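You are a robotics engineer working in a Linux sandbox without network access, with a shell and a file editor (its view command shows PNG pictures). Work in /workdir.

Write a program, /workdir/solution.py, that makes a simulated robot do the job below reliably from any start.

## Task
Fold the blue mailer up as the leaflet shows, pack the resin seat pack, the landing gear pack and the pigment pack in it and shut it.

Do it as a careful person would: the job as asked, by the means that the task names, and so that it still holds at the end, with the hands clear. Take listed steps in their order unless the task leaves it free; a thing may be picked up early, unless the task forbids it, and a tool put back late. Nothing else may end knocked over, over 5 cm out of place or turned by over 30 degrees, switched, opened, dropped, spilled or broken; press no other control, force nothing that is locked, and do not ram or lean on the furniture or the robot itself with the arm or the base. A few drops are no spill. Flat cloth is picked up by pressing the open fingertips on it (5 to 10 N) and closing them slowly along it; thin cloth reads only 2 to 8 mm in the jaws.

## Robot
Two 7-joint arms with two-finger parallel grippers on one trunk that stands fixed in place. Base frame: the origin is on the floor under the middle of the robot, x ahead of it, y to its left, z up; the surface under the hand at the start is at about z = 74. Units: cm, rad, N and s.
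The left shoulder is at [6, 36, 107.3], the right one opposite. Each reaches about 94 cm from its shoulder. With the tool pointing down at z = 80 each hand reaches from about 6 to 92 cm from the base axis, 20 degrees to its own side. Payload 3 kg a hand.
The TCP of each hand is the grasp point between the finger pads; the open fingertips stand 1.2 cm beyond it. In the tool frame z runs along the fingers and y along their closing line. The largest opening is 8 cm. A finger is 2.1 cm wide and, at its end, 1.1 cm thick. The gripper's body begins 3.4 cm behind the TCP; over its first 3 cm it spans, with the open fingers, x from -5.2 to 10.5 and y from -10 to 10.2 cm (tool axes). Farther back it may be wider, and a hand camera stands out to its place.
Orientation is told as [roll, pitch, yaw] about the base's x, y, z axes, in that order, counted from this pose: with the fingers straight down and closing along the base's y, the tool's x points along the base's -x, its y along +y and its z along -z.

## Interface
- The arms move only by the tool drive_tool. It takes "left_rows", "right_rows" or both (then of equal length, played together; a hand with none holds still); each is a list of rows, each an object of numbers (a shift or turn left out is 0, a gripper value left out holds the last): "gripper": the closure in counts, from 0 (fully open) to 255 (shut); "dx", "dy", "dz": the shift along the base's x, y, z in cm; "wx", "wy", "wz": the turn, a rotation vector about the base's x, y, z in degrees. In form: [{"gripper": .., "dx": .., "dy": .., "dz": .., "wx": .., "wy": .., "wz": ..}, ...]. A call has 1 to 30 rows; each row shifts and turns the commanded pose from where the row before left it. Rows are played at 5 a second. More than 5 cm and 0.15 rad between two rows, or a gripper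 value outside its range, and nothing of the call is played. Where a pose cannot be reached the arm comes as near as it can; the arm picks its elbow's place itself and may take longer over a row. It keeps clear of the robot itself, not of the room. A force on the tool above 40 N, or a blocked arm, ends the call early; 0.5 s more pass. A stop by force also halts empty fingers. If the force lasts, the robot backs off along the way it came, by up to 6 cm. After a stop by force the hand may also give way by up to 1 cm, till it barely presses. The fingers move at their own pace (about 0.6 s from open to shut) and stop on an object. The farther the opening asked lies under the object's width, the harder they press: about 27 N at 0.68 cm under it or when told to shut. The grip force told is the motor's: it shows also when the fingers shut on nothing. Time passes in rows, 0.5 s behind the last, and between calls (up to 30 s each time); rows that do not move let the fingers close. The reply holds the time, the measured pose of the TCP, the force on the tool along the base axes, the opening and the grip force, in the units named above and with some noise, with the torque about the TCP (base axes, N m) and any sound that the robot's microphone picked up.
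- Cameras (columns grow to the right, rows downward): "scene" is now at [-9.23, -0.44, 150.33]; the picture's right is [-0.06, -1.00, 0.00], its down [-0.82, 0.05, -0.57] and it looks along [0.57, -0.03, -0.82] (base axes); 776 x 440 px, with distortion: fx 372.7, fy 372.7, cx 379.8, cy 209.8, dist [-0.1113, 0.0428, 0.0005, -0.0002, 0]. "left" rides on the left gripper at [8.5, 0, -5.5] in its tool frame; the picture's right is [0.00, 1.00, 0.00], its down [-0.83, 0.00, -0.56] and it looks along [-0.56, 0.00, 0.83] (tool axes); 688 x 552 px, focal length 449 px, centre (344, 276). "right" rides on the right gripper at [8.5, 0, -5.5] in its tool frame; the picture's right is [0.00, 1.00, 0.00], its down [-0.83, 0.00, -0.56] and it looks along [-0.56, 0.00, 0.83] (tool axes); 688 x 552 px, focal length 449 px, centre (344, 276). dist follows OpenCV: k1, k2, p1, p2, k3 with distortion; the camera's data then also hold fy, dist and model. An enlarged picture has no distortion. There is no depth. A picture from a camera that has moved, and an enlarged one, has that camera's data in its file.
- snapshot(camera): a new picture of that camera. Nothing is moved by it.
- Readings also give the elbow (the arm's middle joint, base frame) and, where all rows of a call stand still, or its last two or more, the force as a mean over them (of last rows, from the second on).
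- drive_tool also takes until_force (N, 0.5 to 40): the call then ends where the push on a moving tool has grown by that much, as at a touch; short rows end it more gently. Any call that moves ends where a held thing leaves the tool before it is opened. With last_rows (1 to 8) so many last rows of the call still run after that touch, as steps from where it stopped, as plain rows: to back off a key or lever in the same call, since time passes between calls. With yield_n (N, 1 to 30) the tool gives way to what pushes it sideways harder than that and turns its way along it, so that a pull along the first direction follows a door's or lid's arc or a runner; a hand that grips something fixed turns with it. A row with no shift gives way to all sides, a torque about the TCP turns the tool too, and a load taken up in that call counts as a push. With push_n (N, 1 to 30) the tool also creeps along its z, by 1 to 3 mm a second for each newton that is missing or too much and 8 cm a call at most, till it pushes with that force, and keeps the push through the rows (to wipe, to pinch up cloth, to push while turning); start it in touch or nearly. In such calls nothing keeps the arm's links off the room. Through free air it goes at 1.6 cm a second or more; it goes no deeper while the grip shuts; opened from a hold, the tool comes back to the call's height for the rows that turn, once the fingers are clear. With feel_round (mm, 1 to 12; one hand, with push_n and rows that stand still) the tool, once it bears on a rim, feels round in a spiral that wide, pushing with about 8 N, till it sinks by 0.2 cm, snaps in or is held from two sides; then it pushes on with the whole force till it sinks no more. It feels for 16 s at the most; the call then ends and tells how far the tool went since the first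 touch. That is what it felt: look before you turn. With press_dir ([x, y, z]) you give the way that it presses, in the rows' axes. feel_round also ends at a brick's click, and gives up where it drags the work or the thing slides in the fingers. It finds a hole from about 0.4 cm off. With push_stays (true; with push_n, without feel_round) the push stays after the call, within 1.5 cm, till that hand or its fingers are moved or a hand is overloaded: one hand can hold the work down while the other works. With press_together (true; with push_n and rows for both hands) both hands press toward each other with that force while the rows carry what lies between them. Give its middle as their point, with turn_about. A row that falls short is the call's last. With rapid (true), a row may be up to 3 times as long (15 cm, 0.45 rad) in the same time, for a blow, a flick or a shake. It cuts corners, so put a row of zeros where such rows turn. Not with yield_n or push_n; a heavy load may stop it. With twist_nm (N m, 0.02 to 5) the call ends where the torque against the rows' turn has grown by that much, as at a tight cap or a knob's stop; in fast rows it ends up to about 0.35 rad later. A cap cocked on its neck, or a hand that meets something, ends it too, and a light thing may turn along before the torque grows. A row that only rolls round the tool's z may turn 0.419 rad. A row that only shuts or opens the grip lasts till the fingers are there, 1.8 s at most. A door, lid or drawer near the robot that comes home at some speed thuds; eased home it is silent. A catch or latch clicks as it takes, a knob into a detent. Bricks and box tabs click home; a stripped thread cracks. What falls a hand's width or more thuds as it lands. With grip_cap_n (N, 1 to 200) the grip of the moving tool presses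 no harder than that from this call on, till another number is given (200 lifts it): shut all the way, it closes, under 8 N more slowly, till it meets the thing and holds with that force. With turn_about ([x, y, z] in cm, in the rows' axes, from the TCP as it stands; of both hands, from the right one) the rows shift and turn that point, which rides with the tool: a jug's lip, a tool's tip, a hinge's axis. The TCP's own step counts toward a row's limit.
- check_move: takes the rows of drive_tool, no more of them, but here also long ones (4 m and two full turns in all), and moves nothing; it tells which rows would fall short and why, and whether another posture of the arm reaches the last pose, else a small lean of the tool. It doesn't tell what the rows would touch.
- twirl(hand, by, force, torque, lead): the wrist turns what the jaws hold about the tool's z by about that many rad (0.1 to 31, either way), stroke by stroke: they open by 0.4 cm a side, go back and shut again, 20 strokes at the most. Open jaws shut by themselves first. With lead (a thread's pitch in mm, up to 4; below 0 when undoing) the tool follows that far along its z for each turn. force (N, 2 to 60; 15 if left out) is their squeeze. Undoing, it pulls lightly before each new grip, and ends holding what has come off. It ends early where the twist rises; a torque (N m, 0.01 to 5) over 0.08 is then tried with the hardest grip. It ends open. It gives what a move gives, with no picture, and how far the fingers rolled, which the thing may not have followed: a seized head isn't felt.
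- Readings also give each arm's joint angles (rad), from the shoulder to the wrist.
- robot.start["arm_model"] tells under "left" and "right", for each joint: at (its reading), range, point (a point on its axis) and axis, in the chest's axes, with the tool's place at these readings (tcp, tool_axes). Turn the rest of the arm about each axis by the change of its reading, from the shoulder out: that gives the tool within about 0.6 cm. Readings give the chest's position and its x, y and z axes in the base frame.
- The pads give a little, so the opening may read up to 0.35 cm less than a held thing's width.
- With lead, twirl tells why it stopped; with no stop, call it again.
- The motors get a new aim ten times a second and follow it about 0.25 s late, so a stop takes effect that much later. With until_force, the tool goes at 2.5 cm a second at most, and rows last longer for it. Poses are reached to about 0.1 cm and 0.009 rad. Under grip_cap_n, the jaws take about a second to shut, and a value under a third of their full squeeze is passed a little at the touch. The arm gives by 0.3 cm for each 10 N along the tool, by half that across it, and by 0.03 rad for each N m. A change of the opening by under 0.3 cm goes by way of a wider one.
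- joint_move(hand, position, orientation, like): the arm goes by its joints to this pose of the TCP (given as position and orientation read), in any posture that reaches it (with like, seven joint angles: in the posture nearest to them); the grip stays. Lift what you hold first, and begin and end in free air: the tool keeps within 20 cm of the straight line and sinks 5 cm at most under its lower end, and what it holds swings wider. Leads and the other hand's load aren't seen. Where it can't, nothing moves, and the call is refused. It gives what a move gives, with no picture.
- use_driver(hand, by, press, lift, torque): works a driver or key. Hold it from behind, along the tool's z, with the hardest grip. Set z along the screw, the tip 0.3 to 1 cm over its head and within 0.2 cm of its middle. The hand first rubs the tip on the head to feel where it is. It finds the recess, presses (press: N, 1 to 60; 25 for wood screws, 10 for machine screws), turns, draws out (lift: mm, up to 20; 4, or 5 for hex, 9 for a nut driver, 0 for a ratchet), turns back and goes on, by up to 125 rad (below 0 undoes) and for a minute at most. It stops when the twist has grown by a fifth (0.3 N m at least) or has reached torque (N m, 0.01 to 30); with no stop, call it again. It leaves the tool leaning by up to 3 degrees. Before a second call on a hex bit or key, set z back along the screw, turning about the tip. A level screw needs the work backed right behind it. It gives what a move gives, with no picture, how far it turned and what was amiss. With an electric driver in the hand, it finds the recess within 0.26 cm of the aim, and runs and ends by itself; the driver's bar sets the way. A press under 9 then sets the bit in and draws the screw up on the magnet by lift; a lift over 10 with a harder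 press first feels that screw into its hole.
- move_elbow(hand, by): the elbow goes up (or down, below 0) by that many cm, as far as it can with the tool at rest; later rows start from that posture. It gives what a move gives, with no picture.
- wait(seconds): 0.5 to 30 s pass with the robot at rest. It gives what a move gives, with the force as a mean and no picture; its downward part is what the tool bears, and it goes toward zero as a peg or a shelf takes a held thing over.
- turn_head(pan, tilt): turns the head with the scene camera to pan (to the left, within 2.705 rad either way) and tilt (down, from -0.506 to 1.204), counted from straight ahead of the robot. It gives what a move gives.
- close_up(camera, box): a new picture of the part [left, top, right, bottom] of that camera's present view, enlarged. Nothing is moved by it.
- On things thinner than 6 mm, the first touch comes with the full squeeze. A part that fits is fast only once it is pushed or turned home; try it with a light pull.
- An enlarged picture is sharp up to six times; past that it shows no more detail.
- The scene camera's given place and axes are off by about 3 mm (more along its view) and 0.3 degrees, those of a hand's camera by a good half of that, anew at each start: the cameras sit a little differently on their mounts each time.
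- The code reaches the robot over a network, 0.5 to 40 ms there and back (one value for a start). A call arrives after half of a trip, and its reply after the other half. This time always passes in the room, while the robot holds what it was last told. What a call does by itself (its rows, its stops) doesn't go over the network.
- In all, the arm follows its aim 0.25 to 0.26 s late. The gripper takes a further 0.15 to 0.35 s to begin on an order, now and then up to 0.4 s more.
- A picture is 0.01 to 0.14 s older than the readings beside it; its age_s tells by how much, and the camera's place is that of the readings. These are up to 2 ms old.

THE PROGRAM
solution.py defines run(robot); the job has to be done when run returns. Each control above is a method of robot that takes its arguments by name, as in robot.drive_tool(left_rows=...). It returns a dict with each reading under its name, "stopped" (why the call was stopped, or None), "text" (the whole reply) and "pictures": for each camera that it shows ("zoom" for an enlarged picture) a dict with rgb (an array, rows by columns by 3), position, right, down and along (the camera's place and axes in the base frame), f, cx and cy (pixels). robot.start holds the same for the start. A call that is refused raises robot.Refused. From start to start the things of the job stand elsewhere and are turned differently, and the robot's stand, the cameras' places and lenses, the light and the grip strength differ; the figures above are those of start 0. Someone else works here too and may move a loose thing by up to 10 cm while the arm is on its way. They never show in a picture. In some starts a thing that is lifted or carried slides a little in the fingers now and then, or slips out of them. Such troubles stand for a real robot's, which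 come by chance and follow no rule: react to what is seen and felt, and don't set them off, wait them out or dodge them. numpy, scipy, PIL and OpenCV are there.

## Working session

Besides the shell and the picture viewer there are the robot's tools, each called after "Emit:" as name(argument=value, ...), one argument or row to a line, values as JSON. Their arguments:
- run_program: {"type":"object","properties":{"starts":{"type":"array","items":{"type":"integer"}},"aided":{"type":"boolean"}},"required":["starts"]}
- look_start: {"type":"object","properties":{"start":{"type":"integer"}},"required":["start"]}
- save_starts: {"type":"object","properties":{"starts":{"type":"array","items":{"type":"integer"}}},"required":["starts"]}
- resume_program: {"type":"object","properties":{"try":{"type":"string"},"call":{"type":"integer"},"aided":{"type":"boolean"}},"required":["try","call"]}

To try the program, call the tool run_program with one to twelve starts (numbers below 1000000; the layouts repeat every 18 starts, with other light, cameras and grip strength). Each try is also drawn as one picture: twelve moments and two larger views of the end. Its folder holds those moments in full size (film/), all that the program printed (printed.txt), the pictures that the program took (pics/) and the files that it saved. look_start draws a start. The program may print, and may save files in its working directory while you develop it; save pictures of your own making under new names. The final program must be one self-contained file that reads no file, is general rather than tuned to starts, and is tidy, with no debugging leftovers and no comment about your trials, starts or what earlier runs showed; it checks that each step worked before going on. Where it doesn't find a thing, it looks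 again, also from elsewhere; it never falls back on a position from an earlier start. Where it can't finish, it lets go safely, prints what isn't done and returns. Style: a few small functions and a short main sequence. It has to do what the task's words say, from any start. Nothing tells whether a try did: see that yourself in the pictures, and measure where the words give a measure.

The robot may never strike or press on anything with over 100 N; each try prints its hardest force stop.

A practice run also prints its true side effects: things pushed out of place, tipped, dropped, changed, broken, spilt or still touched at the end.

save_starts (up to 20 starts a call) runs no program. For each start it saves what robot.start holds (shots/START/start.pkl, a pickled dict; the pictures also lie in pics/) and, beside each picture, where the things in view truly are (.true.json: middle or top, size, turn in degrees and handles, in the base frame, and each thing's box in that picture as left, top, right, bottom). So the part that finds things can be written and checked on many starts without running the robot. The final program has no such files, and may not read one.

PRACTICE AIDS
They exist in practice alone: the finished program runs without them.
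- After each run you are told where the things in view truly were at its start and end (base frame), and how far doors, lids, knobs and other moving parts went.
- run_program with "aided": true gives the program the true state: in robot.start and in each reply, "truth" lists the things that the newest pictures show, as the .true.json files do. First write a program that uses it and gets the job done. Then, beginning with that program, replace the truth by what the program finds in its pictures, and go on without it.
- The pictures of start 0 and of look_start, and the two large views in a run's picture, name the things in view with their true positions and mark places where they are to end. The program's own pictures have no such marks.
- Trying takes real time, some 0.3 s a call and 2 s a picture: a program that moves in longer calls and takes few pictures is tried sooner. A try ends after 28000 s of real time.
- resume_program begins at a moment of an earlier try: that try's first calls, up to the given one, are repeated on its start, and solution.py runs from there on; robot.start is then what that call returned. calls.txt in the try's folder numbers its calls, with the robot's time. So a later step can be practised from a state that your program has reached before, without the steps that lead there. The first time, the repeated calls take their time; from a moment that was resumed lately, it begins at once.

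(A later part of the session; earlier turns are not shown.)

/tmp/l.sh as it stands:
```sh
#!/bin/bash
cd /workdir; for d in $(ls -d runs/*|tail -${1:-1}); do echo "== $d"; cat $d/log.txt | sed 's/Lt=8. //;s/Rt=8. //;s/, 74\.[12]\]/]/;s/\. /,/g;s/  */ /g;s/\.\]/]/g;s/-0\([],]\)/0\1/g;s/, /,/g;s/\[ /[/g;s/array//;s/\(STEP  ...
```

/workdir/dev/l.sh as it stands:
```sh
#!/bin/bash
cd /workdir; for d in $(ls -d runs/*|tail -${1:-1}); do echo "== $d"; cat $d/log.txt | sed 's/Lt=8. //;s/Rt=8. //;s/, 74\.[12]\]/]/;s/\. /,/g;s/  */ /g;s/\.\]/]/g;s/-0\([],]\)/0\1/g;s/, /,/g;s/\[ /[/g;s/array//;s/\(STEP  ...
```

Emit:
run_program(
  starts=[2,3,4,5,6,9,10,12],
  aided=true,
)

```text
start 2: the program ran to its end; ended at 895 s after 537 calls; force stops 0; side effects: none; picture: runs/094_start2/film.png
truly, at the start (base frame, cm): blue mailer middle [57.6, 18.6, 74.1], turned -60.0 degrees; resin seat pack middle [73.2, -10.0, 75.2], turned -25.0 degrees; blue mailer inside top [58.0, 18.8, 74.3], turned -60.0 degrees; landing gear pack middle [70.5, -16.7, 75.2], turned -22.0 degrees; pigment pack middle [67.9, -23.3, 75.2], turned -19.0 degrees; blue mailer left back ear middle [58.6, 32.7, 74.1], turned to 0.0 degrees (shut 90.0, open 0.0); blue mailer left lid wing middle [66.0, 35.9, 74.1], turned to 0.0 degrees (shut 90.0, open 0.0); blue mailer left outer wall middle [51.2, 29.6, 74.1], turned to -0.0 degrees (shut 90.0, open 0.0); blue mailer left wall top middle [49.6, 32.4, 74.1], turned to -0.0 degrees (shut 90.0, open 0.0); blue mailer left inner wall middle [48.0, 35.1, 74.1], turned to -0.0 degrees (shut 90.0, open 0.0); blue mailer back wall middle [64.6, 22.6, 74.1], turned to -0.0 degrees (shut 90.0, open 0.0); blue mailer lid middle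 [71.4, 26.5, 74.1], turned to -0.0 degrees (shut 90.0, open 0.0); blue mailer left front ear middle [44.9, 24.8, 74.1], turned to -0.0 degrees (shut 90.0, open 0.0); blue mailer tuck flap middle [77.9, 30.3, 74.1], turned to -0.0 degrees (shut 90.0, open 0.0); spares tray middle [70.5, -16.7, 74.4], turned -22.0 degrees; blue mailer front wall middle [50.7, 14.6, 74.1], turned to 0.0 degrees (shut 90.0, open 0.0)
truly, at the end (base frame, cm): blue mailer middle [53.0, 29.9, 74.1], turned -99.0 degrees; blue mailer left wall top middle [54.4, 39.4, 80.0], turned to 81.9 degrees (shut 90.0, open 0.0); blue mailer left outer wall middle [54.5, 39.7, 77.1], turned to 89.6 degrees (shut 90.0, open 0.0); blue mailer left inner wall middle [54.4, 39.0, 77.2], turned to 97.3 degrees (shut 90.0, open 0.0); blue mailer lid middle [53.0, 29.9, 79.7], turned to 91.4 degrees (shut 90.0, open 0.0); blue mailer front wall middle [47.8, 30.7, 77.0], turned to 89.0 degrees (shut 90.0, open 0.0); blue mailer tuck flap middle [48.1, 30.7, 76.9], turned to 88.2 degrees (shut 90.0, open 0.0); blue mailer back wall middle [58.0, 29.2, 77.1], turned to 91.3 degrees (shut 90.0, open 0.0); blue mailer right wall top middle [51.5, 20.5, 80.0], turned to 81.5 degrees (shut 90.0, open 0.0); blue mailer right lid wing middle [51.8, 21.5, 77.6], turned to 94.7 degrees (shut 90.0, open 0.0); spares tray middle [70.5, -16.7, 74.4], turned -22.0 degrees; blue mailer right inner wall middle [51.6, 20.9, 77.2], turned to 97.7 degrees (shut 90.0, open 0.0); blue mailer right outer wall middle [51.5, 20.2, 77.1], turned to 89.6 degrees (shut 90.0, open 0.0)
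truly, parts that move: blue mailer left back ear turns from 90 (shut) to 0 (open) degrees: 0 at the start, -27.8 to 171.9 on the way, 89.5 at the end; blue mailer left lid wing turns from 90 (shut) to 0 (open) degrees: 0 at the start, -3.2 to 172 on the way, 94.5 at the end; blue mailer left outer wall turns from 90 (shut) to 0 (open) degrees: -0 at the start, -0.1 to 90.4 on the way, 89.6 at the end; blue mailer left wall top turns from 90 (shut) to 0 (open) degrees: -0 at the start, -0 to 89.4 on the way, 81.9 at the end; blue mailer left inner wall turns from 90 (shut) to 0 (open) degrees: -0 at the start, -0 to 111.4 on the way, 97.3 at the end; blue mailer back wall turns from 90 (shut) to 0 (open) degrees: -0 at the start, -0.2 to 147.9 on the way, 91.3 at the end; blue mailer lid turns from 90 (shut) to 0 (open) degrees: -0 at the start, -11.7 to 91.4 on the way, 91.4 at the end; blue mailer left front ear turns from 90 (shut) to 0 (open) degrees: -0 at the start, -26.8 to 172 on the way, 89.5 at the end
Trouble: the resin seat pack is not seen
Trouble: the resin seat pack is not seen
The mailer is folded, packed and shut.

start 3: the program ran to its end; ended at 818 s after 479 calls; force stops 0; side effects: none; picture: runs/094_start3/film.png
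truly, at the start (base frame, cm): blue mailer middle [40.3, 23.2, 74.1], turned -101.0 degrees; resin seat pack middle [43.9, -17.6, 75.2], turned 12.0 degrees; blue mailer inside top [40.7, 23.2, 74.3], turned -101.0 degrees; landing gear pack middle [45.8, -24.6, 75.2], turned 15.0 degrees; pigment pack middle [47.6, -31.6, 75.2], turned 18.0 degrees; blue mailer back wall middle [48.2, 21.7, 74.1], turned to -0.0 degrees (shut 90.0, open 0.0); blue mailer lid middle [55.9, 20.3, 74.1], turned to -0.0 degrees (shut 90.0, open 0.0); blue mailer left back ear middle [50.2, 33.3, 74.1], turned to 0.0 degrees (shut 90.0, open 0.0); blue mailer left outer wall middle [42.6, 35.8, 74.1], turned to -0.0 degrees (shut 90.0, open 0.0); blue mailer right back ear middle [45.9, 10.2, 74.1], turned to 0.0 degrees (shut 90.0, open 0.0); blue mailer front wall middle [32.4, 24.7, 74.1], turned to 0.0 degrees (shut 90.0, open 0.0); blue mailer left lid wing middle [58.0, 30.9, 74.1], turned to 0.0 degrees (shut 90.0, open 0.0); blue mailer right outer wall middle [37.9, 10.7, 74.1], turned to -0.0 degrees (shut 90.0, open 0.0); blue mailer left wall top middle [43.2, 39.0, 74.1], turned to -0.0 degrees (shut 90.0, open 0.0); spares tray middle [45.8, -24.6, 74.4], turned 15.0 degrees; blue mailer right lid wing middle [54.0, 9.7, 74.1], turned to 0.0 degrees (shut 90.0, open 0.0)
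truly, at the end (base frame, cm): blue mailer middle [47.6, 29.7, 74.1], turned -97.0 degrees; blue mailer left wall top middle [48.8, 39.2, 80.0], turned to 84.1 degrees (shut 90.0, open 0.0); blue mailer left outer wall middle [48.9, 39.5, 77.1], turned to 89.5 degrees (shut 90.0, open 0.0); blue mailer left inner wall middle [48.8, 38.8, 77.2], turned to 95.2 degrees (shut 90.0, open 0.0); spares tray middle [45.8, -24.6, 74.4], turned 15.0 degrees; blue mailer lid middle [47.6, 29.7, 79.7], turned to 91.3 degrees (shut 90.0, open 0.0); blue mailer front wall middle [42.4, 30.4, 77.0], turned to 89.0 degrees (shut 90.0, open 0.0); blue mailer tuck flap middle [42.7, 30.4, 76.9], turned to 88.2 degrees (shut 90.0, open 0.0); blue mailer back wall middle [52.6, 29.1, 77.1], turned to 91.3 degrees (shut 90.0, open 0.0); blue mailer right wall top middle [46.4, 20.3, 80.0], turned to 82.3 degrees (shut 90.0, open 0.0); blue mailer right lid wing middle [46.6, 21.3, 77.6], turned to 94.9 degrees (shut 90.0, open 0.0); blue mailer right inner wall middle [46.4, 20.7, 77.2], turned to 97.0 degrees (shut 90.0, open 0.0); blue mailer right outer wall middle [46.3, 20.0, 77.1], turned to 89.6 degrees (shut 90.0, open 0.0); mailer leaflet middle [73.9, -5.4, 87.3], turned -107.0 degrees
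truly, parts that move: blue mailer back wall turns from 90 (shut) to 0 (open) degrees: -0 at the start, -1.3 to 148.6 on the way, 91.3 at the end; blue mailer lid turns from 90 (shut) to 0 (open) degrees: -0 at the start, -11.5 to 91.4 on the way, 91.3 at the end; blue mailer left back ear turns from 90 (shut) to 0 (open) degrees: 0 at the start, -29.6 to 171.6 on the way, 90 at the end; blue mailer left outer wall turns from 90 (shut) to 0 (open) degrees: -0 at the start, -0 to 90.4 on the way, 89.5 at the end; blue mailer right back ear turns from 90 (shut) to 0 (open) degrees: 0 at the start, -29.6 to 162.5 on the way, 89.6 at the end; blue mailer front wall turns from 90 (shut) to 0 (open) degrees: 0 at the start, -6.3 to 146.9 on the way, 89 at the end; blue mailer left lid wing turns from 90 (shut) to 0 (open) degrees: 0 at the start, -4 to 172 on the way, 94.4 at the end; blue mailer right outer wall turns from 90 (shut) to 0 (open) degrees: -0 at the start, -0.7 to 90.1 on the way, 89.6 at the end
The mailer is folded, packed and shut.

start 4: the program ran to its end; ended at 840 s after 486 calls; force stops 0; side effects: none; picture: runs/094_start4/film.png
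truly, at the start (base frame, cm): blue mailer middle [63.5, 23.1, 74.1], turned -115.0 degrees; resin seat pack middle [75.0, -15.7, 75.2], turned -21.0 degrees; blue mailer inside top [63.8, 22.9, 74.3], turned -115.0 degrees; landing gear pack middle [72.8, -22.6, 75.2], turned -18.0 degrees; pigment pack middle [70.5, -29.4, 75.2], turned -15.0 degrees; blue mailer left front ear middle [61.3, 37.1, 74.1], turned to -0.0 degrees (shut 90.0, open 0.0); blue mailer left outer wall middle [68.9, 34.6, 74.1], turned to -0.0 degrees (shut 90.0, open 0.0); blue mailer front wall middle [56.2, 26.5, 74.1], turned to 0.0 degrees (shut 90.0, open 0.0); blue mailer left wall top middle [70.3, 37.5, 74.1], turned to -0.0 degrees (shut 90.0, open 0.0); blue mailer left inner wall middle [71.6, 40.4, 74.1], turned to -0.0 degrees (shut 90.0, open 0.0); blue mailer left back ear middle [75.6, 30.3, 74.1], turned to 0.0 degrees (shut 90.0, open 0.0); spares tray middle [72.8, -22.6, 74.4], turned -18.0 degrees; blue mailer back wall middle [70.8, 19.6, 74.1], turned to -0.0 degrees (shut 90.0, open 0.0); blue mailer right front ear middle [51.3, 15.8, 74.1], turned to -0.0 degrees (shut 90.0, open 0.0); blue mailer right outer wall middle [58.0, 11.5, 74.1], turned to -0.0 degrees (shut 90.0, open 0.0); blue mailer left lid wing middle [82.5, 26.1, 74.1], turned to 0.0 degrees (shut 90.0, open 0.0)
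truly, at the end (base frame, cm): blue mailer middle [57.5, 30.3, 74.1], turned -96.0 degrees; blue mailer left wall top middle [58.4, 39.8, 80.0], turned to 83.9 degrees (shut 90.0, open 0.0); blue mailer left outer wall middle [58.4, 40.1, 77.1], turned to 89.5 degrees (shut 90.0, open 0.0); blue mailer left inner wall middle [58.4, 39.4, 77.2], turned to 95.3 degrees (shut 90.0, open 0.0); blue mailer lid middle [57.5, 30.3, 79.7], turned to 91.4 degrees (shut 90.0, open 0.0); blue mailer front wall middle [52.3, 30.8, 77.0], turned to 89.0 degrees (shut 90.0, open 0.0); blue mailer tuck flap middle [52.6, 30.8, 76.9], turned to 88.2 degrees (shut 90.0, open 0.0); blue mailer back wall middle [62.5, 29.8, 77.1], turned to 91.3 degrees (shut 90.0, open 0.0); blue mailer right wall top middle [56.5, 20.8, 80.0], turned to 84.2 degrees (shut 90.0, open 0.0); blue mailer right lid wing middle [56.7, 21.8, 77.6], turned to 93.9 degrees (shut 90.0, open 0.0); spares tray middle [72.8, -22.6, 74.4], turned -18.0 degrees; blue mailer right inner wall middle [56.5, 21.2, 77.2], turned to 95.0 degrees (shut 90.0, open 0.0); blue mailer right outer wall middle [56.5, 20.5, 77.1], turned to 89.5 degrees (shut 90.0, open 0.0)
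truly, parts that move: blue mailer left front ear turns from 90 (shut) to 0 (open) degrees: -0 at the start, -20.6 to 172 on the way, 89.5 at the end; blue mailer left outer wall turns from 90 (shut) to 0 (open) degrees: -0 at the start, -0 to 90.4 on the way, 89.5 at the end; blue mailer front wall turns from 90 (shut) to 0 (open) degrees: 0 at the start, -8 to 143.7 on the way, 89 at the end; blue mailer left wall top turns from 90 (shut) to 0 (open) degrees: -0 at the start, -0 to 95.1 on the way, 83.9 at the end; blue mailer left inner wall turns from 90 (shut) to 0 (open) degrees: -0 at the start, -0 to 108.4 on the way, 95.3 at the end; blue mailer left back ear turns from 90 (shut) to 0 (open) degrees: 0 at the start, -36.2 to 172 on the way, 90 at the end; blue mailer back wall turns from 90 (shut) to 0 (open) degrees: -0 at the start, -0.1 to 150.1 on the way, 91.3 at the end; blue mailer right front ear turns from 90 (shut) to 0 (open) degrees: -0 at the start, -20.6 to 172 on the way, 89.4 at the end
The mailer is folded, packed and shut.

start 5: the program ran to its end; ended at 846 s after 484 calls; force stops 0; side effects: none; picture: runs/094_start5/film.png
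truly, at the start (base frame, cm): blue mailer middle [61.9, 19.2, 74.1], turned -67.0 degrees; resin seat pack middle [73.8, -9.4, 75.2], turned -2.0 degrees; blue mailer inside top [62.2, 19.4, 74.3], turned -67.0 degrees; landing gear pack middle [73.9, -16.6, 75.2], turned 1.0 degrees; pigment pack middle [73.9, -23.8, 75.2], turned 4.0 degrees; blue mailer left front ear middle [49.9, 26.9, 74.1], turned to -0.0 degrees (shut 90.0, open 0.0); blue mailer front wall middle [54.5, 16.0, 74.1], turned to 0.0 degrees (shut 90.0, open 0.0); blue mailer left outer wall middle [56.8, 30.9, 74.1], turned to -0.0 degrees (shut 90.0, open 0.0); blue mailer left wall top middle [55.5, 33.9, 74.1], turned to -0.0 degrees (shut 90.0, open 0.0); blue mailer left inner wall middle [54.3, 36.8, 74.1], turned to -0.0 degrees (shut 90.0, open 0.0); spares tray middle [73.9, -16.6, 74.4], turned 1.0 degrees; blue mailer left back ear middle [64.5, 33.1, 74.1], turned to 0.0 degrees (shut 90.0, open 0.0); blue mailer back wall middle [69.3, 22.4, 74.1], turned to -0.0 degrees (shut 90.0, open 0.0); blue mailer right front ear middle [59.3, 5.3, 74.1], turned to -0.0 degrees (shut 90.0, open 0.0); blue mailer right outer wall middle [66.9, 7.5, 74.1], turned to -0.0 degrees (shut 90.0, open 0.0); blue mailer left lid wing middle [72.2, 35.5, 74.1], turned to 0.0 degrees (shut 90.0, open 0.0)
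truly, at the end (base frame, cm): blue mailer middle [52.6, 29.5, 74.1], turned -97.0 degrees; blue mailer left wall top middle [53.7, 38.9, 80.0], turned to 81.4 degrees (shut 90.0, open 0.0); blue mailer left outer wall middle [53.8, 39.3, 77.1], turned to 89.6 degrees (shut 90.0, open 0.0); blue mailer left inner wall middle [53.7, 38.5, 77.2], turned to 97.8 degrees (shut 90.0, open 0.0); blue mailer lid middle [52.6, 29.5, 79.7], turned to 91.4 degrees (shut 90.0, open 0.0); blue mailer front wall middle [47.4, 30.1, 77.0], turned to 89.0 degrees (shut 90.0, open 0.0); blue mailer tuck flap middle [47.7, 30.1, 76.9], turned to 88.2 degrees (shut 90.0, open 0.0); blue mailer back wall middle [57.6, 28.8, 77.1], turned to 91.3 degrees (shut 90.0, open 0.0); blue mailer right wall top middle [51.4, 20.0, 80.0], turned to 81.9 degrees (shut 90.0, open 0.0); blue mailer right lid wing middle [51.6, 21.0, 77.6], turned to 93.7 degrees (shut 90.0, open 0.0); blue mailer right inner wall middle [51.4, 20.4, 77.2], turned to 97.3 degrees (shut 90.0, open 0.0); blue mailer right outer wall middle [51.3, 19.7, 77.1], turned to 89.6 degrees (shut 90.0, open 0.0); spares tray middle [73.9, -16.6, 74.4], turned 1.0 degrees
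truly, parts that move: blue mailer left front ear turns from 90 (shut) to 0 (open) degrees: -0 at the start, -23.8 to 172 on the way, 89.5 at the end; blue mailer front wall turns from 90 (shut) to 0 (open) degrees: 0 at the start, -9.8 to 144.9 on the way, 89 at the end; blue mailer left outer wall turns from 90 (shut) to 0 (open) degrees: -0 at the start, -0 to 90.4 on the way, 89.6 at the end; blue mailer left wall top turns from 90 (shut) to 0 (open) degrees: -0 at the start, -0 to 90.6 on the way, 81.4 at the end; blue mailer left inner wall turns from 90 (shut) to 0 (open) degrees: -0 at the start, -0 to 110.9 on the way, 97.8 at the end; blue mailer left back ear turns from 90 (shut) to 0 (open) degrees: 0 at the start, -27.8 to 172 on the way, 90 at the end; blue mailer back wall turns from 90 (shut) to 0 (open) degrees: -0 at the start, -0.2 to 148.1 on the way, 91.3 at the end; blue mailer right front ear turns from 90 (shut) to 0 (open) degrees: -0 at the start, -23.8 to 172 on the way, 89.5 at the end
The mailer is folded, packed and shut.

start 6: the program ran to its end; ended at 829 s after 475 calls; force stops 0; side effects: none; picture: runs/094_start6/film.png
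truly, at the start (base frame, cm): blue mailer middle [53.0, 13.5, 74.1], turned -98.0 degrees; resin seat pack middle [50.9, -25.8, 75.2], turned 133.0 degrees; blue mailer inside top [53.4, 13.4, 74.3], turned -98.0 degrees; landing gear pack middle [55.9, -20.6, 75.2], turned 136.0 degrees; pigment pack middle [60.9, -15.4, 75.2], turned 139.0 degrees; blue mailer left outer wall middle [54.7, 26.1, 74.1], turned to -0.0 degrees (shut 90.0, open 0.0); blue mailer front wall middle [45.1, 14.6, 74.1], turned to 0.0 degrees (shut 90.0, open 0.0); blue mailer back wall middle [61.0, 12.4, 74.1], turned to -0.0 degrees (shut 90.0, open 0.0); blue mailer left front ear middle [46.7, 26.2, 74.1], turned to -0.0 degrees (shut 90.0, open 0.0); blue mailer left back ear middle [62.4, 24.1, 74.1], turned to 0.0 degrees (shut 90.0, open 0.0); blue mailer left wall top middle [55.1, 29.3, 74.1], turned to -0.0 degrees (shut 90.0, open 0.0); blue mailer left inner wall middle [55.5, 32.5, 74.1], turned to -0.0 degrees (shut 90.0, open 0.0); blue mailer lid middle [68.8, 11.4, 74.1], turned to -0.0 degrees (shut 90.0, open 0.0); blue mailer left lid wing middle [70.3, 22.1, 74.1], turned to 0.0 degrees (shut 90.0, open 0.0); blue mailer right outer wall middle [51.3, 0.9, 74.1], turned to -0.0 degrees (shut 90.0, open 0.0); blue mailer right front ear middle [43.6, 2.9, 74.1], turned to -0.0 degrees (shut 90.0, open 0.0)
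truly, at the end (base frame, cm): blue mailer middle [47.5, 30.0, 74.1], turned -97.0 degrees; blue mailer left wall top middle [48.7, 39.5, 80.0], turned to 81.9 degrees (shut 90.0, open 0.0); blue mailer left outer wall middle [48.7, 39.8, 77.1], turned to 89.6 degrees (shut 90.0, open 0.0); blue mailer left inner wall middle [48.6, 39.1, 77.2], turned to 97.3 degrees (shut 90.0, open 0.0); blue mailer lid middle [47.5, 30.0, 79.7], turned to 91.4 degrees (shut 90.0, open 0.0); spares tray middle [55.9, -20.6, 74.4], turned 136.0 degrees; blue mailer front wall middle [42.3, 30.7, 77.0], turned to 89.0 degrees (shut 90.0, open 0.0); blue mailer tuck flap middle [42.6, 30.7, 76.9], turned to 88.2 degrees (shut 90.0, open 0.0); blue mailer back wall middle [52.5, 29.4, 77.1], turned to 91.3 degrees (shut 90.0, open 0.0); blue mailer right wall top middle [46.3, 20.6, 80.0], turned to 85.2 degrees (shut 90.0, open 0.0); blue mailer right lid wing middle [46.5, 21.8, 77.6], turned to 101.1 degrees (shut 90.0, open 0.0); blue mailer right inner wall middle [46.3, 21.0, 77.2], turned to 94.1 degrees (shut 90.0, open 0.0); blue mailer right outer wall middle [46.2, 20.3, 77.1], turned to 89.5 degrees (shut 90.0, open 0.0)
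truly, parts that move: blue mailer left outer wall turns from 90 (shut) to 0 (open) degrees: -0 at the start, -0.1 to 90.4 on the way, 89.6 at the end; blue mailer front wall turns from 90 (shut) to 0 (open) degrees: 0 at the start, -6.7 to 143.6 on the way, 89 at the end; blue mailer back wall turns from 90 (shut) to 0 (open) degrees: -0 at the start, -1.2 to 149.6 on the way, 91.3 at the end; blue mailer left front ear turns from 90 (shut) to 0 (open) degrees: -0 at the start, -20.4 to 172 on the way, 89.4 at the end; blue mailer left back ear turns from 90 (shut) to 0 (open) degrees: 0 at the start, -34.1 to 172 on the way, 89.5 at the end; blue mailer left wall top turns from 90 (shut) to 0 (open) degrees: -0 at the start, -0 to 91.4 on the way, 81.9 at the end; blue mailer left inner wall turns from 90 (shut) to 0 (open) degrees: -0 at the start, -0 to 109.2 on the way, 97.3 at the end; blue mailer lid turns from 90 (shut) to 0 (open) degrees: -0 at the start, -11.7 to 91.4 on the way, 91.4 at the end
The mailer is folded, packed and shut.

start 9: the program ran to its end; ended at 847 s after 484 calls; force stops 0; side effects: none; picture: runs/094_start9/film.png
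truly, at the start (base frame, cm): blue mailer middle [60.5, 18.5, 74.1], turned -117.0 degrees; resin seat pack middle [52.2, -32.2, 75.2], turned 144.0 degrees; blue mailer inside top [60.9, 18.3, 74.3], turned -117.0 degrees; landing gear pack middle [56.1, -26.2, 75.2], turned 147.0 degrees; pigment pack middle [60.0, -20.1, 75.2], turned 150.0 degrees; spares tray middle [56.1, -26.2, 74.4], turned 147.0 degrees; blue mailer front wall middle [53.4, 22.1, 74.1], turned to 0.0 degrees (shut 90.0, open 0.0); blue mailer back wall middle [67.7, 14.8, 74.1], turned to -0.0 degrees (shut 90.0, open 0.0); blue mailer left outer wall middle [66.3, 29.8, 74.1], turned to -0.0 degrees (shut 90.0, open 0.0); blue mailer left front ear middle [58.8, 32.5, 74.1], turned to -0.0 degrees (shut 90.0, open 0.0); blue mailer left back ear middle [72.9, 25.3, 74.1], turned to 0.0 degrees (shut 90.0, open 0.0); blue mailer left wall top middle [67.8, 32.7, 74.1], turned to -0.0 degrees (shut 90.0, open 0.0); blue mailer right outer wall middle [54.7, 7.1, 74.1], turned to -0.0 degrees (shut 90.0, open 0.0); blue mailer left inner wall middle [69.2, 35.5, 74.1], turned to -0.0 degrees (shut 90.0, open 0.0); blue mailer right front ear middle [48.2, 11.6, 74.1], turned to -0.0 degrees (shut 90.0, open 0.0); blue mailer lid middle [74.7, 11.2, 74.1], turned to -0.0 degrees (shut 90.0, open 0.0)
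truly, at the end (base frame, cm): blue mailer middle [47.7, 30.2, 74.1], turned -96.0 degrees; blue mailer left wall top middle [48.7, 39.7, 80.0], turned to 84.4 degrees (shut 90.0, open 0.0); blue mailer left outer wall middle [48.8, 40.0, 77.1], turned to 89.5 degrees (shut 90.0, open 0.0); blue mailer left inner wall middle [48.7, 39.3, 77.2], turned to 94.8 degrees (shut 90.0, open 0.0); spares tray middle [56.1, -26.2, 74.4], turned 147.0 degrees; blue mailer lid middle [47.7, 30.2, 79.7], turned to 91.4 degrees (shut 90.0, open 0.0); blue mailer front wall middle [42.5, 30.8, 77.0], turned to 89.0 degrees (shut 90.0, open 0.0); blue mailer tuck flap middle [42.8, 30.7, 76.9], turned to 88.2 degrees (shut 90.0, open 0.0); blue mailer back wall middle [52.7, 29.6, 77.1], turned to 91.3 degrees (shut 90.0, open 0.0); blue mailer right wall top middle [46.6, 20.7, 80.0], turned to 86.1 degrees (shut 90.0, open 0.0); blue mailer right lid wing middle [46.9, 21.9, 77.6], turned to 101.1 degrees (shut 90.0, open 0.0); blue mailer right inner wall middle [46.7, 21.1, 77.2], turned to 93.2 degrees (shut 90.0, open 0.0); blue mailer right outer wall middle [46.6, 20.4, 77.1], turned to 89.5 degrees (shut 90.0, open 0.0)
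truly, parts that move: blue mailer front wall turns from 90 (shut) to 0 (open) degrees: 0 at the start, -8.5 to 142 on the way, 89 at the end; blue mailer back wall turns from 90 (shut) to 0 (open) degrees: -0 at the start, -0.2 to 146.1 on the way, 91.3 at the end; blue mailer left outer wall turns from 90 (shut) to 0 (open) degrees: -0 at the start, -0 to 90.4 on the way, 89.5 at the end; blue mailer left front ear turns from 90 (shut) to 0 (open) degrees: -0 at the start, -14.9 to 172 on the way, 89.5 at the end; blue mailer left back ear turns from 90 (shut) to 0 (open) degrees: 0 at the start, -23.4 to 171.6 on the way, 90 at the end; blue mailer left wall top turns from 90 (shut) to 0 (open) degrees: -0 at the start, -0 to 91.1 on the way, 84.4 at the end; blue mailer right outer wall turns from 90 (shut) to 0 (open) degrees: -0 at the start, -0.6 to 90.3 on the way, 89.5 at the end; blue mailer left inner wall turns from 90 (shut) to 0 (open) degrees: -0 at the start, -0 to 109.2 on the way, 94.8 at the end
The mailer is folded, packed and shut.

start 10: the program ran to its end; ended at 512 s after 283 calls; force stops 1, the hardest at 40 N; side effects: none; picture: runs/094_start10/film.png
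truly, at the start (base frame, cm): blue mailer middle [53.7, 10.1, 74.1], turned -76.0 degrees; resin seat pack middle [72.4, -33.8, 75.2], turned -159.0 degrees; blue mailer inside top [54.1, 10.2, 74.3], turned -76.0 degrees; landing gear pack middle [69.5, -27.3, 75.2], turned -156.0 degrees; pigment pack middle [66.5, -20.7, 75.2], turned -153.0 degrees; blue mailer left back ear middle [58.6, 23.4, 74.1], turned to 0.0 degrees (shut 90.0, open 0.0); blue mailer back wall middle [61.5, 12.0, 74.1], turned to -0.0 degrees (shut 90.0, open 0.0); blue mailer left lid wing middle [66.6, 24.4, 74.1], turned to 0.0 degrees (shut 90.0, open 0.0); blue mailer lid middle [69.2, 13.9, 74.1], turned to -0.0 degrees (shut 90.0, open 0.0); blue mailer left outer wall middle [50.7, 22.5, 74.1], turned to -0.0 degrees (shut 90.0, open 0.0); blue mailer left wall top middle [49.9, 25.7, 74.1], turned to -0.0 degrees (shut 90.0, open 0.0); blue mailer left inner wall middle [49.2, 28.7, 74.1], turned to 0.0 degrees (shut 90.0, open 0.0); blue mailer tuck flap middle [76.5, 15.7, 74.1], turned to -0.0 degrees (shut 90.0, open 0.0); blue mailer left front ear middle [43.2, 19.7, 74.1], turned to -0.0 degrees (shut 90.0, open 0.0); blue mailer front wall middle [45.9, 8.2, 74.1], turned to -0.0 degrees (shut 90.0, open 0.0); blue mailer right back ear middle [64.2, 0.6, 74.1], turned to 0.0 degrees (shut 90.0, open 0.0)
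truly, at the end (base frame, cm): blue mailer middle [59.2, 25.1, 74.1], turned -90.0 degrees; resin seat pack middle [72.4, -33.8, 75.2], turned -159.0 degrees; blue mailer inside top [59.6, 25.1, 74.3], turned -90.0 degrees; landing gear pack middle [69.5, -27.3, 75.2], turned -156.0 degrees; pigment pack middle [66.5, -20.7, 75.2], turned -153.0 degrees; blue mailer left wall top middle [59.1, 38.6, 79.0], turned to 45.8 degrees (shut 90.0, open 0.0); blue mailer left lid wing middle [66.2, 36.0, 84.8], turned to 0.1 degrees (shut 90.0, open 0.0); blue mailer left inner wall middle [59.1, 35.8, 80.3], turned to 64.2 degrees (shut 90.0, open 0.0); blue mailer left front ear middle [55.1, 34.1, 77.5], turned to 101.7 degrees (shut 90.0, open 0.0); blue mailer left outer wall middle [59.1, 36.8, 76.4], turned to 51.2 degrees (shut 90.0, open 0.0); blue mailer left back ear middle [62.6, 34.7, 77.3], turned to 88.1 degrees (shut 90.0, open 0.0); blue mailer tuck flap middle [67.6, 25.2, 92.2], turned to 1.2 degrees (shut 90.0, open 0.0); blue mailer lid middle [66.3, 25.2, 84.8], turned to 0.1 degrees (shut 90.0, open 0.0); spares tray middle [69.5, -27.3, 74.4], turned -156.0 degrees; blue mailer front wall middle [53.0, 25.1, 76.8], turned to 69.4 degrees (shut 90.0, open 0.0); blue mailer back wall middle [64.9, 25.2, 77.0], turned to 79.7 degrees (shut 90.0, open 0.0)
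truly, parts that move: blue mailer left back ear turns from 90 (shut) to 0 (open) degrees: 0 at the start, -27.8 to 172 on the way, 88.1 at the end; blue mailer back wall turns from 90 (shut) to 0 (open) degrees: -0 at the start, -0.1 to 147.8 on the way, 79.7 at the end; blue mailer left lid wing turns from 90 (shut) to 0 (open) degrees: 0 at the start, -4.7 to 0.1 on the way, 0.1 at the end; blue mailer lid turns from 90 (shut) to 0 (open) degrees: -0 at the start, -0 to 8.6 on the way, 0.1 at the end; blue mailer left outer wall turns from 90 (shut) to 0 (open) degrees: -0 at the start, -0 to 90.5 on the way, 51.2 at the end; blue mailer left wall top turns from 90 (shut) to 0 (open) degrees: -0 at the start, -0 to 90.1 on the way, 45.8 at the end; blue mailer left inner wall turns from 90 (shut) to 0 (open) degrees: 0 at the start, 0 to 111.3 on the way, 64.2 at the end; blue mailer tuck flap turns from 90 (shut) to 0 (open) degrees: -0 at the start, -0 to 8.2 on the way, 1.2 at the end
Trouble: the left wall's tab did not click into its slot
Trouble: the left hand did not catch the front ear
Trouble: the left hand did not catch the front ear
Trouble: the left hand did not catch the front ear
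Not done: form the left side, form the right side, pack the resin seat pack, pack the landing gear pack, pack the pigment pack, fold the flap, fold the left wing, fold the right wing, shut the lid

start 12: the program ran to its end; ended at 879 s after 511 calls; force stops 0; side effects: none; picture: runs/094_start12/film.png
truly, at the start (base frame, cm): blue mailer middle [48.0, 9.7, 74.1], turned -61.0 degrees; resin seat pack middle [45.6, -30.0, 75.2], turned 118.0 degrees; blue mailer inside top [48.4, 9.9, 74.3], turned -61.0 degrees; landing gear pack middle [51.8, -26.2, 75.2], turned 121.0 degrees; pigment pack middle [58.0, -22.5, 75.2], turned 124.0 degrees; blue mailer back wall middle [55.0, 13.7, 74.1], turned to -0.0 degrees (shut 90.0, open 0.0); blue mailer lid middle [61.9, 17.5, 74.1], turned to -0.0 degrees (shut 90.0, open 0.0); blue mailer right back ear middle [60.6, 3.3, 74.1], turned to 0.0 degrees (shut 90.0, open 0.0); blue mailer right outer wall middle [54.2, -1.4, 74.1], turned to -0.0 degrees (shut 90.0, open 0.0); blue mailer right lid wing middle [67.2, 8.1, 74.1], turned to 0.0 degrees (shut 90.0, open 0.0); blue mailer left back ear middle [49.2, 23.8, 74.1], turned to 0.0 degrees (shut 90.0, open 0.0); blue mailer front wall middle [41.0, 5.8, 74.1], turned to 0.0 degrees (shut 90.0, open 0.0); blue mailer right wall top middle [55.8, -4.2, 74.1], turned to -0.0 degrees (shut 90.0, open 0.0); blue mailer left outer wall middle [41.8, 20.9, 74.1], turned to -0.0 degrees (shut 90.0, open 0.0); blue mailer left lid wing middle [56.7, 27.0, 74.1], turned to 0.0 degrees (shut 90.0, open 0.0); blue mailer right front ear middle [46.8, -4.4, 74.1], turned to -0.0 degrees (shut 90.0, open 0.0)
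truly, at the end (base frame, cm): blue mailer middle [47.8, 29.8, 74.1], turned -98.0 degrees; blue mailer left wall top middle [49.1, 39.3, 80.0], turned to 79.7 degrees (shut 90.0, open 0.0); blue mailer left outer wall middle [49.2, 39.6, 77.1], turned to 89.6 degrees (shut 90.0, open 0.0); blue mailer left inner wall middle [49.1, 38.9, 77.3], turned to 99.5 degrees (shut 90.0, open 0.0); spares tray middle [51.8, -26.2, 74.4], turned 121.0 degrees; blue mailer lid middle [47.8, 29.8, 79.7], turned to 91.5 degrees (shut 90.0, open 0.0); blue mailer front wall middle [42.6, 30.6, 77.0], turned to 89.2 degrees (shut 90.0, open 0.0); blue mailer tuck flap middle [42.9, 30.5, 76.9], turned to 88.1 degrees (shut 90.0, open 0.0); blue mailer back wall middle [52.8, 29.1, 77.1], turned to 91.2 degrees (shut 90.0, open 0.0); blue mailer right wall top middle [46.4, 20.4, 80.0], turned to 84.0 degrees (shut 90.0, open 0.0); blue mailer right lid wing middle [46.6, 21.3, 77.6], turned to 93.5 degrees (shut 90.0, open 0.0); blue mailer right inner wall middle [46.5, 20.8, 77.2], turned to 95.3 degrees (shut 90.0, open 0.0); blue mailer right outer wall middle [46.4, 20.1, 77.1], turned to 89.5 degrees (shut 90.0, open 0.0)
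truly, parts that move: blue mailer back wall turns from 90 (shut) to 0 (open) degrees: -0 at the start, -0.2 to 146.2 on the way, 91.2 at the end; blue mailer lid turns from 90 (shut) to 0 (open) degrees: -0 at the start, -12.6 to 91.5 on the way, 91.5 at the end; blue mailer right back ear turns from 90 (shut) to 0 (open) degrees: 0 at the start, -23.7 to 163.7 on the way, 89.5 at the end; blue mailer right outer wall turns from 90 (shut) to 0 (open) degrees: -0 at the start, -0.5 to 90.3 on the way, 89.5 at the end; blue mailer right lid wing turns from 90 (shut) to 0 (open) degrees: 0 at the start, -12.3 to 172 on the way, 93.5 at the end; blue mailer left back ear turns from 90 (shut) to 0 (open) degrees: 0 at the start, -23.7 to 171.8 on the way, 89.5 at the end; blue mailer front wall turns from 90 (shut) to 0 (open) degrees: 0 at the start, -8.3 to 142.9 on the way, 89.2 at the end; blue mailer right wall top turns from 90 (shut) to 0 (open) degrees: -0 at the start, -0.4 to 84.9 on the way, 84 at the end
Trouble: the lid did not stay shut
The mailer is folded, packed and shut.
```

```bash
cd /workdir; cp solution.py old/v094.py; /tmp/l.sh 8 > /tmp/all.txt; sec(){ awk -v s="== runs/094_start$1" '/^==/{p=($0==s);next} p' /tmp/all.txt; }; sec 10 | sed -n '/STEP form the left/,$p' | head -48; echo; sec 3 | sed -n '/STEP form the left/,/STEP form the right/p'
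```

```text
151 STEP form the left side 
152 find 0 [52.52 33.99 11.9 ] 0.98 ('err',([-0.08,-0.11,-0.1 ]))
162 ear150 | B=70 F=85 Lbe=102 Lfe=155 | [52.7,34.2] -78.0 0 FR [-2,0,15] w 5.02 0.23 e68
166 ear pinched | B=70 F=85 Lbe=102 Lfe=172 | [52.4,34.3] -77.0 0 FL [7,1,-1] FR [-4,-3,15] w 0.69 0.23 e68
172 lid pushed | B=91 F=85 flap=8 lid=7 | [52.4,34.3,74.3] -77.0 1 FL [3,2,-1] FR [-5,-3,14] w 0.00 0.23 e64
174 lid stands | B=88 F=85 Lfe=102 | [52.7,34.2] -78.0 0 FR [-1,2,14] w 0.00 0.23 e65
177 lifted | B=87 F=81 Ro=4 Rt=2 | [52.5,34.0,76.5] -78.0 9 FR [-2,-1,-1] w 0.00 0.23 e67
180 down | B=86 F=85 Lfe=102 Li=6 Lo=11 Lt=6 | [52.7,34.2] -78.0 0 FR [0,1,12] w 0.00 0.23 e67
184 side87 | F=85 Lbe=102 Lfe=102 Li=6 Lo=84 Lt=7 | [52.7,34.2] -78.0 0 FR [-1,-2,13] w 0.00 0.23 e65
188 turned | F=85 Lbe=102 Lfe=102 Li=5 Lo=86 Lt=6 | [52.7,34.3] -78.0 0 FR [-1,2,12] w 0.00 0.23 e64
192 rolled | B=84 F=89 Lbe=94 Lfe=97 Li=57 Lt=90 | [52.7,34.2] -78.0 0 FR [-2,-2,14] w 4.37 0.23 e61
195 pinch | B=84 F=89 Li=111 Lt=69 | [52.8,34.2] -78.0 0 FL [-1,5,3] FR [-1,-3,14] w 0.87 0.23 e61
200 borne | B=84 F=89 Li=111 Lt=69 | [52.8,34.2] -78.0 0 FL [-5,9,21] FR [-1,-2,13] w 0.87 0.23 e61
203 borne | B=84 F=89 Li=111 Lt=69 | [52.8,34.1] -78.0 0 FL [-7,9,29] FR [-1,-1,13] w 0.87 0.23 e61
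208 shut | F=89 Lbe=88 Li=66 Lo=52 Lt=47 | [52.8,34.2] -78.0 0 FR [1,3,12] w 2.99 0.23 e58
208 TROUBLE the left wall's tab did not click into its slot
211 trouble | F=89 Lbe=88 Li=66 Lo=52 Lt=47 | [52.8,34.2] -78.0 0 FR [1,3,12] w 2.99 0.23 e58
220 find 0 [52.8 34.05 11.95] 0.68 ('err',([0,,-0.15,-0.05]))
229 ear150 | B=83 F=84 Lbe=88 Lfe=116 Li=65 Lo=81 Lt=47 | [55.3,32.4] -88.0 0 FL [-7,24,3] FR [8,-21,11] w 4.95 0.51 e68
231 TROUBLE the left hand did not catch the front ear
232 trouble | B=83 F=83 Lbe=88 Lfe=156 Li=64 Lo=82 Lt=46 | [54.6,32.6] -81.0 0 FL [-5,32,10] FR [6,-32,14] w 0.00 0.28 e68
241 find 0 [58.68 31.25 -3.65] 0.28 ('err',([3.88,-0.45,-12.65]))
241 find 12 [54.81 31.56 9.17] 0.66 ('err',([0.01,-0.14,0.17]))
250 ear150 | B=81 F=84 Lbe=88 Lfe=120 Li=64 Lo=79 Lt=46 Rfe=-10 | [57.2,29.8] -90.0 0 FL [-8,24,2] FR [7,-21,12] w 4.96 0.49 e67
252 TROUBLE the left hand did not catch the front ear
253 trouble | B=81 F=82 Lbe=88 Lfe=152 Li=64 Lo=80 Lt=46 Rfe=-10 | [56.5,30.1] -84.0 0 FL [-1,30,9] FR [3,-30,14] w 0.00 0.30 e67
255 stopped in row 1 (right hand): the force on the tool passed its limit at 40 N (the reading [0.5 0.8 -0.6] [1,-0.2 1.9]
263 find 0 [66.7 30.61 -37.04] 0.25 ('err',([9.4 ,2.41,-41.04]))
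263 find 12 [57.3 28.13 3.77] 0.66 ('err',([0,,-0.07,-0.23]))
272 ear150 | B=80 F=84 Lbe=88 Lfe=113 Li=64 Lo=78 Lt=46 Rfe=-9 | [59.4,26.1] -96.0 0 FL [-4,26,5] FR [6,-22,12] w 4.99 0.56 e67
274 TROUBLE the left hand did not catch the front ear
275 trouble | B=80 F=83 Lbe=88 Lfe=148 Li=64 Lo=80 Lt=46 Rfe=-9 | [58.8,26.3] -89.0 0 FL [0,31,9] FR [0,-31,14] w 0.00 0.26 e67

149 STEP form the left side 
150 find 0 [52.14 34.03 11.97] 0.97 ('err',([0.14,0.03,-0.03]))
159 ear150 | B=69 F=86 Lbe=102 Lfe=155 | [52.4,34.1] -78.0 0 FR [-2,-1,14] w 4.95 0.27 e68
163 ear pinched | B=69 F=85 Lbe=102 Lfe=172 | [52.1,34.2] -77.0 0 FL [6,1,1] FR [-5,-1,14] w 0.72 0.28 e68
169 lid pushed | B=90 F=86 flap=8 lid=7 | [52.1,34.2,74.3] -77.0 1 FL [3,2,0] FR [-5,-3,11] w 0.00 0.27 e64
171 lid stands | B=89 F=86 Lfe=101 | [52.4,34.1] -78.0 0 FR [-1,1,12] w 0.00 0.27 e65
174 lifted | B=87 F=81 Ro=4 | [52.2,33.9,76.6] -78.0 10 w 0.00 0.27 e67
177 down | B=86 F=86 Lfe=101 Li=4 Lo=10 Lt=5 | [52.3,34.1] -79.0 0 FR [-1,-2,11] w 0.00 0.27 e67
181 side87 | F=86 Lbe=102 Lfe=101 Li=6 Lo=83 Lt=7 | [52.3,34.1] -78.0 0 FR [-2,-1,11] w 0.00 0.27 e65
185 turned | F=86 Lbe=102 Lfe=101 Li=5 Lo=86 Lt=6 | [52.3,34.1] -78.0 0 FR [-1,1,10] w 0.00 0.28 e65
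189 rolled | B=84 F=90 Lbe=93 Lfe=95 Li=57 Lt=93 | [52.3,34.1] -78.0 0 FL [1,-2,1] FR [0,0,13] w 4.41 0.28 e61
192 pinch | B=84 F=89 Li=109 Lt=71 | [52.3,34.1] -78.0 0 FL [-2,1,3] FR [0,2,12] w 0.88 0.28 e61
195 HEARD click
198 borne | B=84 F=89 Li=92 | [52.3,34.1] -78.0 0 FL [-4,4,21] FR [-1,1,12] w 0.94 0.28 e61
203 shut | F=90 Li=91 | [52.3,34.1] -78.0 0 FR [0,0,12] w 3.03 0.28 e58
205 STEP form the right side 
```

```bash
cd /workdir; sec(){ awk -v s="== runs/094_start$1" '/^==/{p=($0==s);next} p' /tmp/all.txt; }; sec 12 | sed -n '/STEP fold the flap/,$p'; echo; sec 2 | sed -n '/STEP pack the resin/,/STEP pack the land/p'; grep -h "gone\?\|shut?\|lid angle" /tmp/all.txt | sed 's/^[0-9]* //' | sort | tr '\n' ';'
```

```text
361 STEP fold the flap 
364 find 0 [49.25 18.91 13.62] 0.70 ('err',([0.15,0.01,-0.38]))
372 over flap | B=83 F=90 Ri=95 | [49.4,19.2] -76.0 0 FR [0,-1,14] w 4.97 0.24 e53
375 flap bent | B=83 F=90 Ri=95 flap=32 | [49.4,19.2] -76.0 0 FL [0,1,14] FR [0,-1,14] w 0.23 0.24 e48
377 opened | B=83 F=90 Ri=95 flap=22 lid=3 | [49.4,19.2] -76.0 0 FL [-1,0,6] FR [-1,-1,13] w 7.99 0.24 e48
379 palm leant | B=82 F=90 Ri=95 flap=116 | [49.4,19.2] -76.0 0 FL [0,-2,2] FR [0,0,12] w 7.99 0.28 e48
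382 flap free | B=82 F=90 Ri=95 flap=66 | [49.4,19.2] -76.0 0 FR [0,1,14] w 7.99 0.26 e53
389 find 0 [49.58 18.42 14.64] 0.70 ('err',([0.08,0.02,-0.36]))
389 gone? the flap [2.26 2.2 2.22]
389 STEP fold the left wing 
390 find 0 [49.58 18.45 14.47] 0.72 ('err',([0.08,0.05,-0.53]))
396 carried | B=82 F=90 Li=98 flap=66 | [48.1,29.7] -97.0 0 w 3.95 3.97 e63
399 find 0 [48.2 29.77 -7.45] 0.91 ('err',([0.1 ,0.07,-0.45]))
407 behind wing | B=83 F=90 Ri=95 | [48.2,29.7] -97.0 0 FR [-1,-3,13] w 0.02 0.25 Rsing e63
410 wing 90 | B=86 F=90 Li=98 Lw=93 Ri=95 flap=66 lid=2 | [48.2,29.7] -98.0 0 FL [2,4,0] FR [-2,-1,13] w 0.02 0.25 Rsing e64
413 wing 135 | B=83 F=90 Li=99 Lw=137 flap=66 lid=-2 | [48.3,29.6] -98.0 0 FR [-2,-1,14] w 4.18 0.28 Rsing e63
418 wing free | B=84 F=90 Li=99 Lw=93 | [48.2,29.7] -97.0 0 FR [-2,-3,15] w 4.97 0.29 Rsing e64
420 STEP fold the right wing 
425 find 0 [48.33 29.71 -7.68] 0.81 ('err',([0.13,0.11,-0.68]))
432 behind wing | B=84 F=90 Li=100 Lw=93 | [48.2,29.7] -98.0 0 FL [-1,0,12] w 0.86 0.00 e57
436 wing 90 | F=90 Li=100 Lw=93 Ri=95 Rw=84 flap=66 lid=2 | [48.1,29.7,74.4] -98.0 1 FL [-1,2,12] FR [1,-2,-2] w 0.86 0.00 e58
441 wing 135 | F=90 Li=100 Lw=93 Rw=139 flap=66 lid=-3 | [48.2,29.7] -97.0 0 FL [-1,0,12] w 0.86 4.26 e57
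446 wing free | B=83 F=90 Li=100 Lw=93 Rw=94 | [48.2,29.7] -98.0 0 FL [1,1,12] w 0.86 4.96 e57
449 STEP shut the lid 
454 find 0 [48.34 29.75 -8.02] 0.86 ('err',([0.14,0.05,-0.02]))
456 over corner | B=83 Li=100 Lw=93 Rw=94 flap=66 | [48.2,29.7] -98.0 0 w 4.39 4.96 e52
459 lid 66 | B=91 F=90 Li=100 Lw=93 Rw=94 flap=124 lid=58 | [47.9,29.7] -98.0 0 FL [1,0,5] w 4.47 4.96 e60
461 lid 72 | B=91 F=90 Li=100 Lw=93 Rw=94 flap=121 lid=65 | [47.8,29.7] -98.0 0 FL [0,-1,6] w 4.45 4.96 e60
463 lid 78 | B=91 F=90 Li=100 Lw=93 Rw=94 flap=113 lid=69 | [47.8,29.7] -98.0 0 FL [-1,2,11] w 4.60 4.96 e60
465 lid 87 | B=91 F=90 Li=100 Lw=93 Rw=94 flap=99 lid=80 | [47.7,29.7] -98.0 0 FL [-4,0,12] w 4.67 4.96 e60
467 lid pressed | B=91 F=90 Li=100 Lw=93 Rw=94 flap=98 lid=80 | [47.7,29.7] -98.0 0 FL [-3,0,11] w 4.66 4.96 e60
469 stopped in row 3 (left hand): the held thing left the tool; the commanded pose is now the [-0.3 -0.1 0,] [-0.8 -0.4 0.4]
472 lifted | B=91 F=90 Li=100 Lw=93 Rw=94 flap=98 lid=80 | [47.8,29.7] -98.0 0 w 4.46 4.96 e60
475 find 0 [47.8 29.86 -8.64] 0.90 ('err',([0,,0.16,-0.64]))
477 shut? [-0.04 0.8 -2.58]
477 TROUBLE the lid did not stay shut
478 trouble | B=91 F=90 Li=100 Lw=93 Rw=94 flap=98 lid=80 | [47.8,29.7] -98.0 0 w 7.99 4.96 e68
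484 find 0 [47.89 29.79 -8.51] 0.87 ('err',([0.09,0.09,-0.51]))
486 over corner | B=91 F=90 Li=100 Lw=93 Rw=94 flap=98 lid=80 | [47.8,29.7] -98.0 0 w 4.41 6.42 e53
489 lid 66 | B=91 F=90 Li=100 Lw=93 Rw=94 flap=96 lid=84 | [47.7,29.8] -98.0 0 FL [-1,1,2] w 4.39 6.42 e61
491 lid 72 | B=91 F=90 Li=100 Lw=93 Rw=94 flap=96 lid=84 | [47.7,29.8] -98.0 0 w 4.43 6.42 e61
493 lid 78 | B=91 F=90 Li=100 Lw=93 Rw=94 flap=96 lid=84 | [47.7,29.8] -98.0 0 w 4.43 6.42 e61
495 lid 87 | B=91 F=90 Li=100 Lw=93 Rw=94 flap=95 lid=84 | [47.7,29.8] -98.0 0 FL [1,0,2] w 4.43 6.42 e61
501 lid pressed | B=91 F=89 Li=100 Lw=93 Rw=94 flap=88 lid=92 | [47.8,29.8] -98.0 0 FL [-2,0,9] w 4.35 6.42 e61
504 lifted | B=91 F=89 Li=100 Lw=93 Rw=94 flap=88 lid=92 | [47.8,29.8] -98.0 0 w 4.40 6.42 e60
507 find 0 [47.77 29.96 -8.52] 0.89 ('err',([-0.03,0.16,-0.52]))
509 shut? [1.34 0.84 -2.62]

282 STEP pack the resin seat pack 
287 find 0 [53.18 31.14 3.19] 0.80 ('err',([0.28,0.04,-0.81]))
293 carried | B=83 F=90 Li=96 Ri=97 | [52.7,19.0] -76.0 0 w 4.00 3.04 e67
296 find 0 [52.87 18.93 13.54] 0.72 ('err',([0.17,-0.07,-0.46]))
298 packed? None
313 TROUBLE the resin seat pack is not seen
314 trouble | B=83 Li=96 | [52.7,19.0] -76.0 0 w 4.00 3.04 e56
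317 find 0 [52.87 18.93 13.53] 0.71 ('err',([0.17,-0.07,-0.47]))
319 packed? None
334 TROUBLE the resin seat pack is not seen
335 trouble | B=83 Li=96 | [52.7,19.0] -76.0 0 w 5.47 4.56 e56
338 find 0 [52.87 18.94 13.62] 0.71 ('err',([0.17,-0.06,-0.38]))
340 packed? None
357 pack 9 [73.18 -10.18 -24.45] [73.32 -10.24 -23.62] ('err',([-0.02,-0.18,0.55]))
359 pack 3.5 [73.22 -10.12 -24.25] [73.18 -10.18 -24.45] ('err',([0.02,-0.12,0.75]))
362 picked | B=83 Ri=97 | [52.7,19.0] -76.0 0 w 7.00 3.85 e56
364 over box | B=83 F=90 Li=96 Ri=97 | [52.7,19.0] -76.0 0 w 7.00 3.85 e56
366 in box | B=83 F=90 Li=96 Ri=97 | [52.7,19.0] -76.0 0 w 7.00 3.85 e56
369 stowed | B=83 F=90 Li=96 Ri=97 | [52.7,19.0] -76.0 0 w 7.00 4.56 e56
371 packed? [0.98 4.79 0,]
371 STEP pack the landing gear pack 
gone? the flap [2.14 2.15 2.15];gone? the flap [2.18 2.21 2.17];gone? the flap [2.2 2.16 2.14];gone? the flap [2.2 2.18 2.17];gone? the flap [2.26 2.2 2.22];gone? the flap [2.28 2.25 2.28];gone? the flap [2.29 2.28 2.26];gone? the front wall [1.22 1.16];gone? the front wall [1.32 1.29];gone? the front wall [1.36 1.33];gone? the front wall [1.36 1.36];gone? the front wall [1.45 1.42];gone? the front wall [1.49 1.42];gone? the front wall [1.61 1.62];gone? the front wall [1.79 1.79];gone? the left back ear [2.09];gone? the left back ear [2.12];gone? the left back ear [2.13];gone? the left back ear [2.14];gone? the left back ear [2.16];gone? the left back ear [2.16];gone? the left back ear [2.16];gone? the left back ear [2.1];gone? the right back ear [1.41];gone? the right back ear [1.43];gone? the right back ear [1.49];gone? the right back ear [1.58];gone? the right back ear [1.5];gone? the right back ear [1.61];gone? the right back ear [1.7];lid angle 44;lid angle 46;lid angle 46;lid angle 46;lid angle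 46;lid angle 46;lid angle 46;lid angle 46;lid angle 66;lid angle 66;lid angle 66;lid angle 66;lid angle 66;lid angle 66;lid angle 66;lid angle 68;shut? [-0.04 0.8 -2.58];shut? [1.14 0.91 -2.56];shut? [1.15 0.99 -2.51];shut? [1.17 0.99 -2.57];shut? [1.22 0.88 -2.6 ];shut? [1.23 1.14 -2.65];shut? [1.34 0.84 -2.62];shut? [1.36 0.78 -2.64];
```

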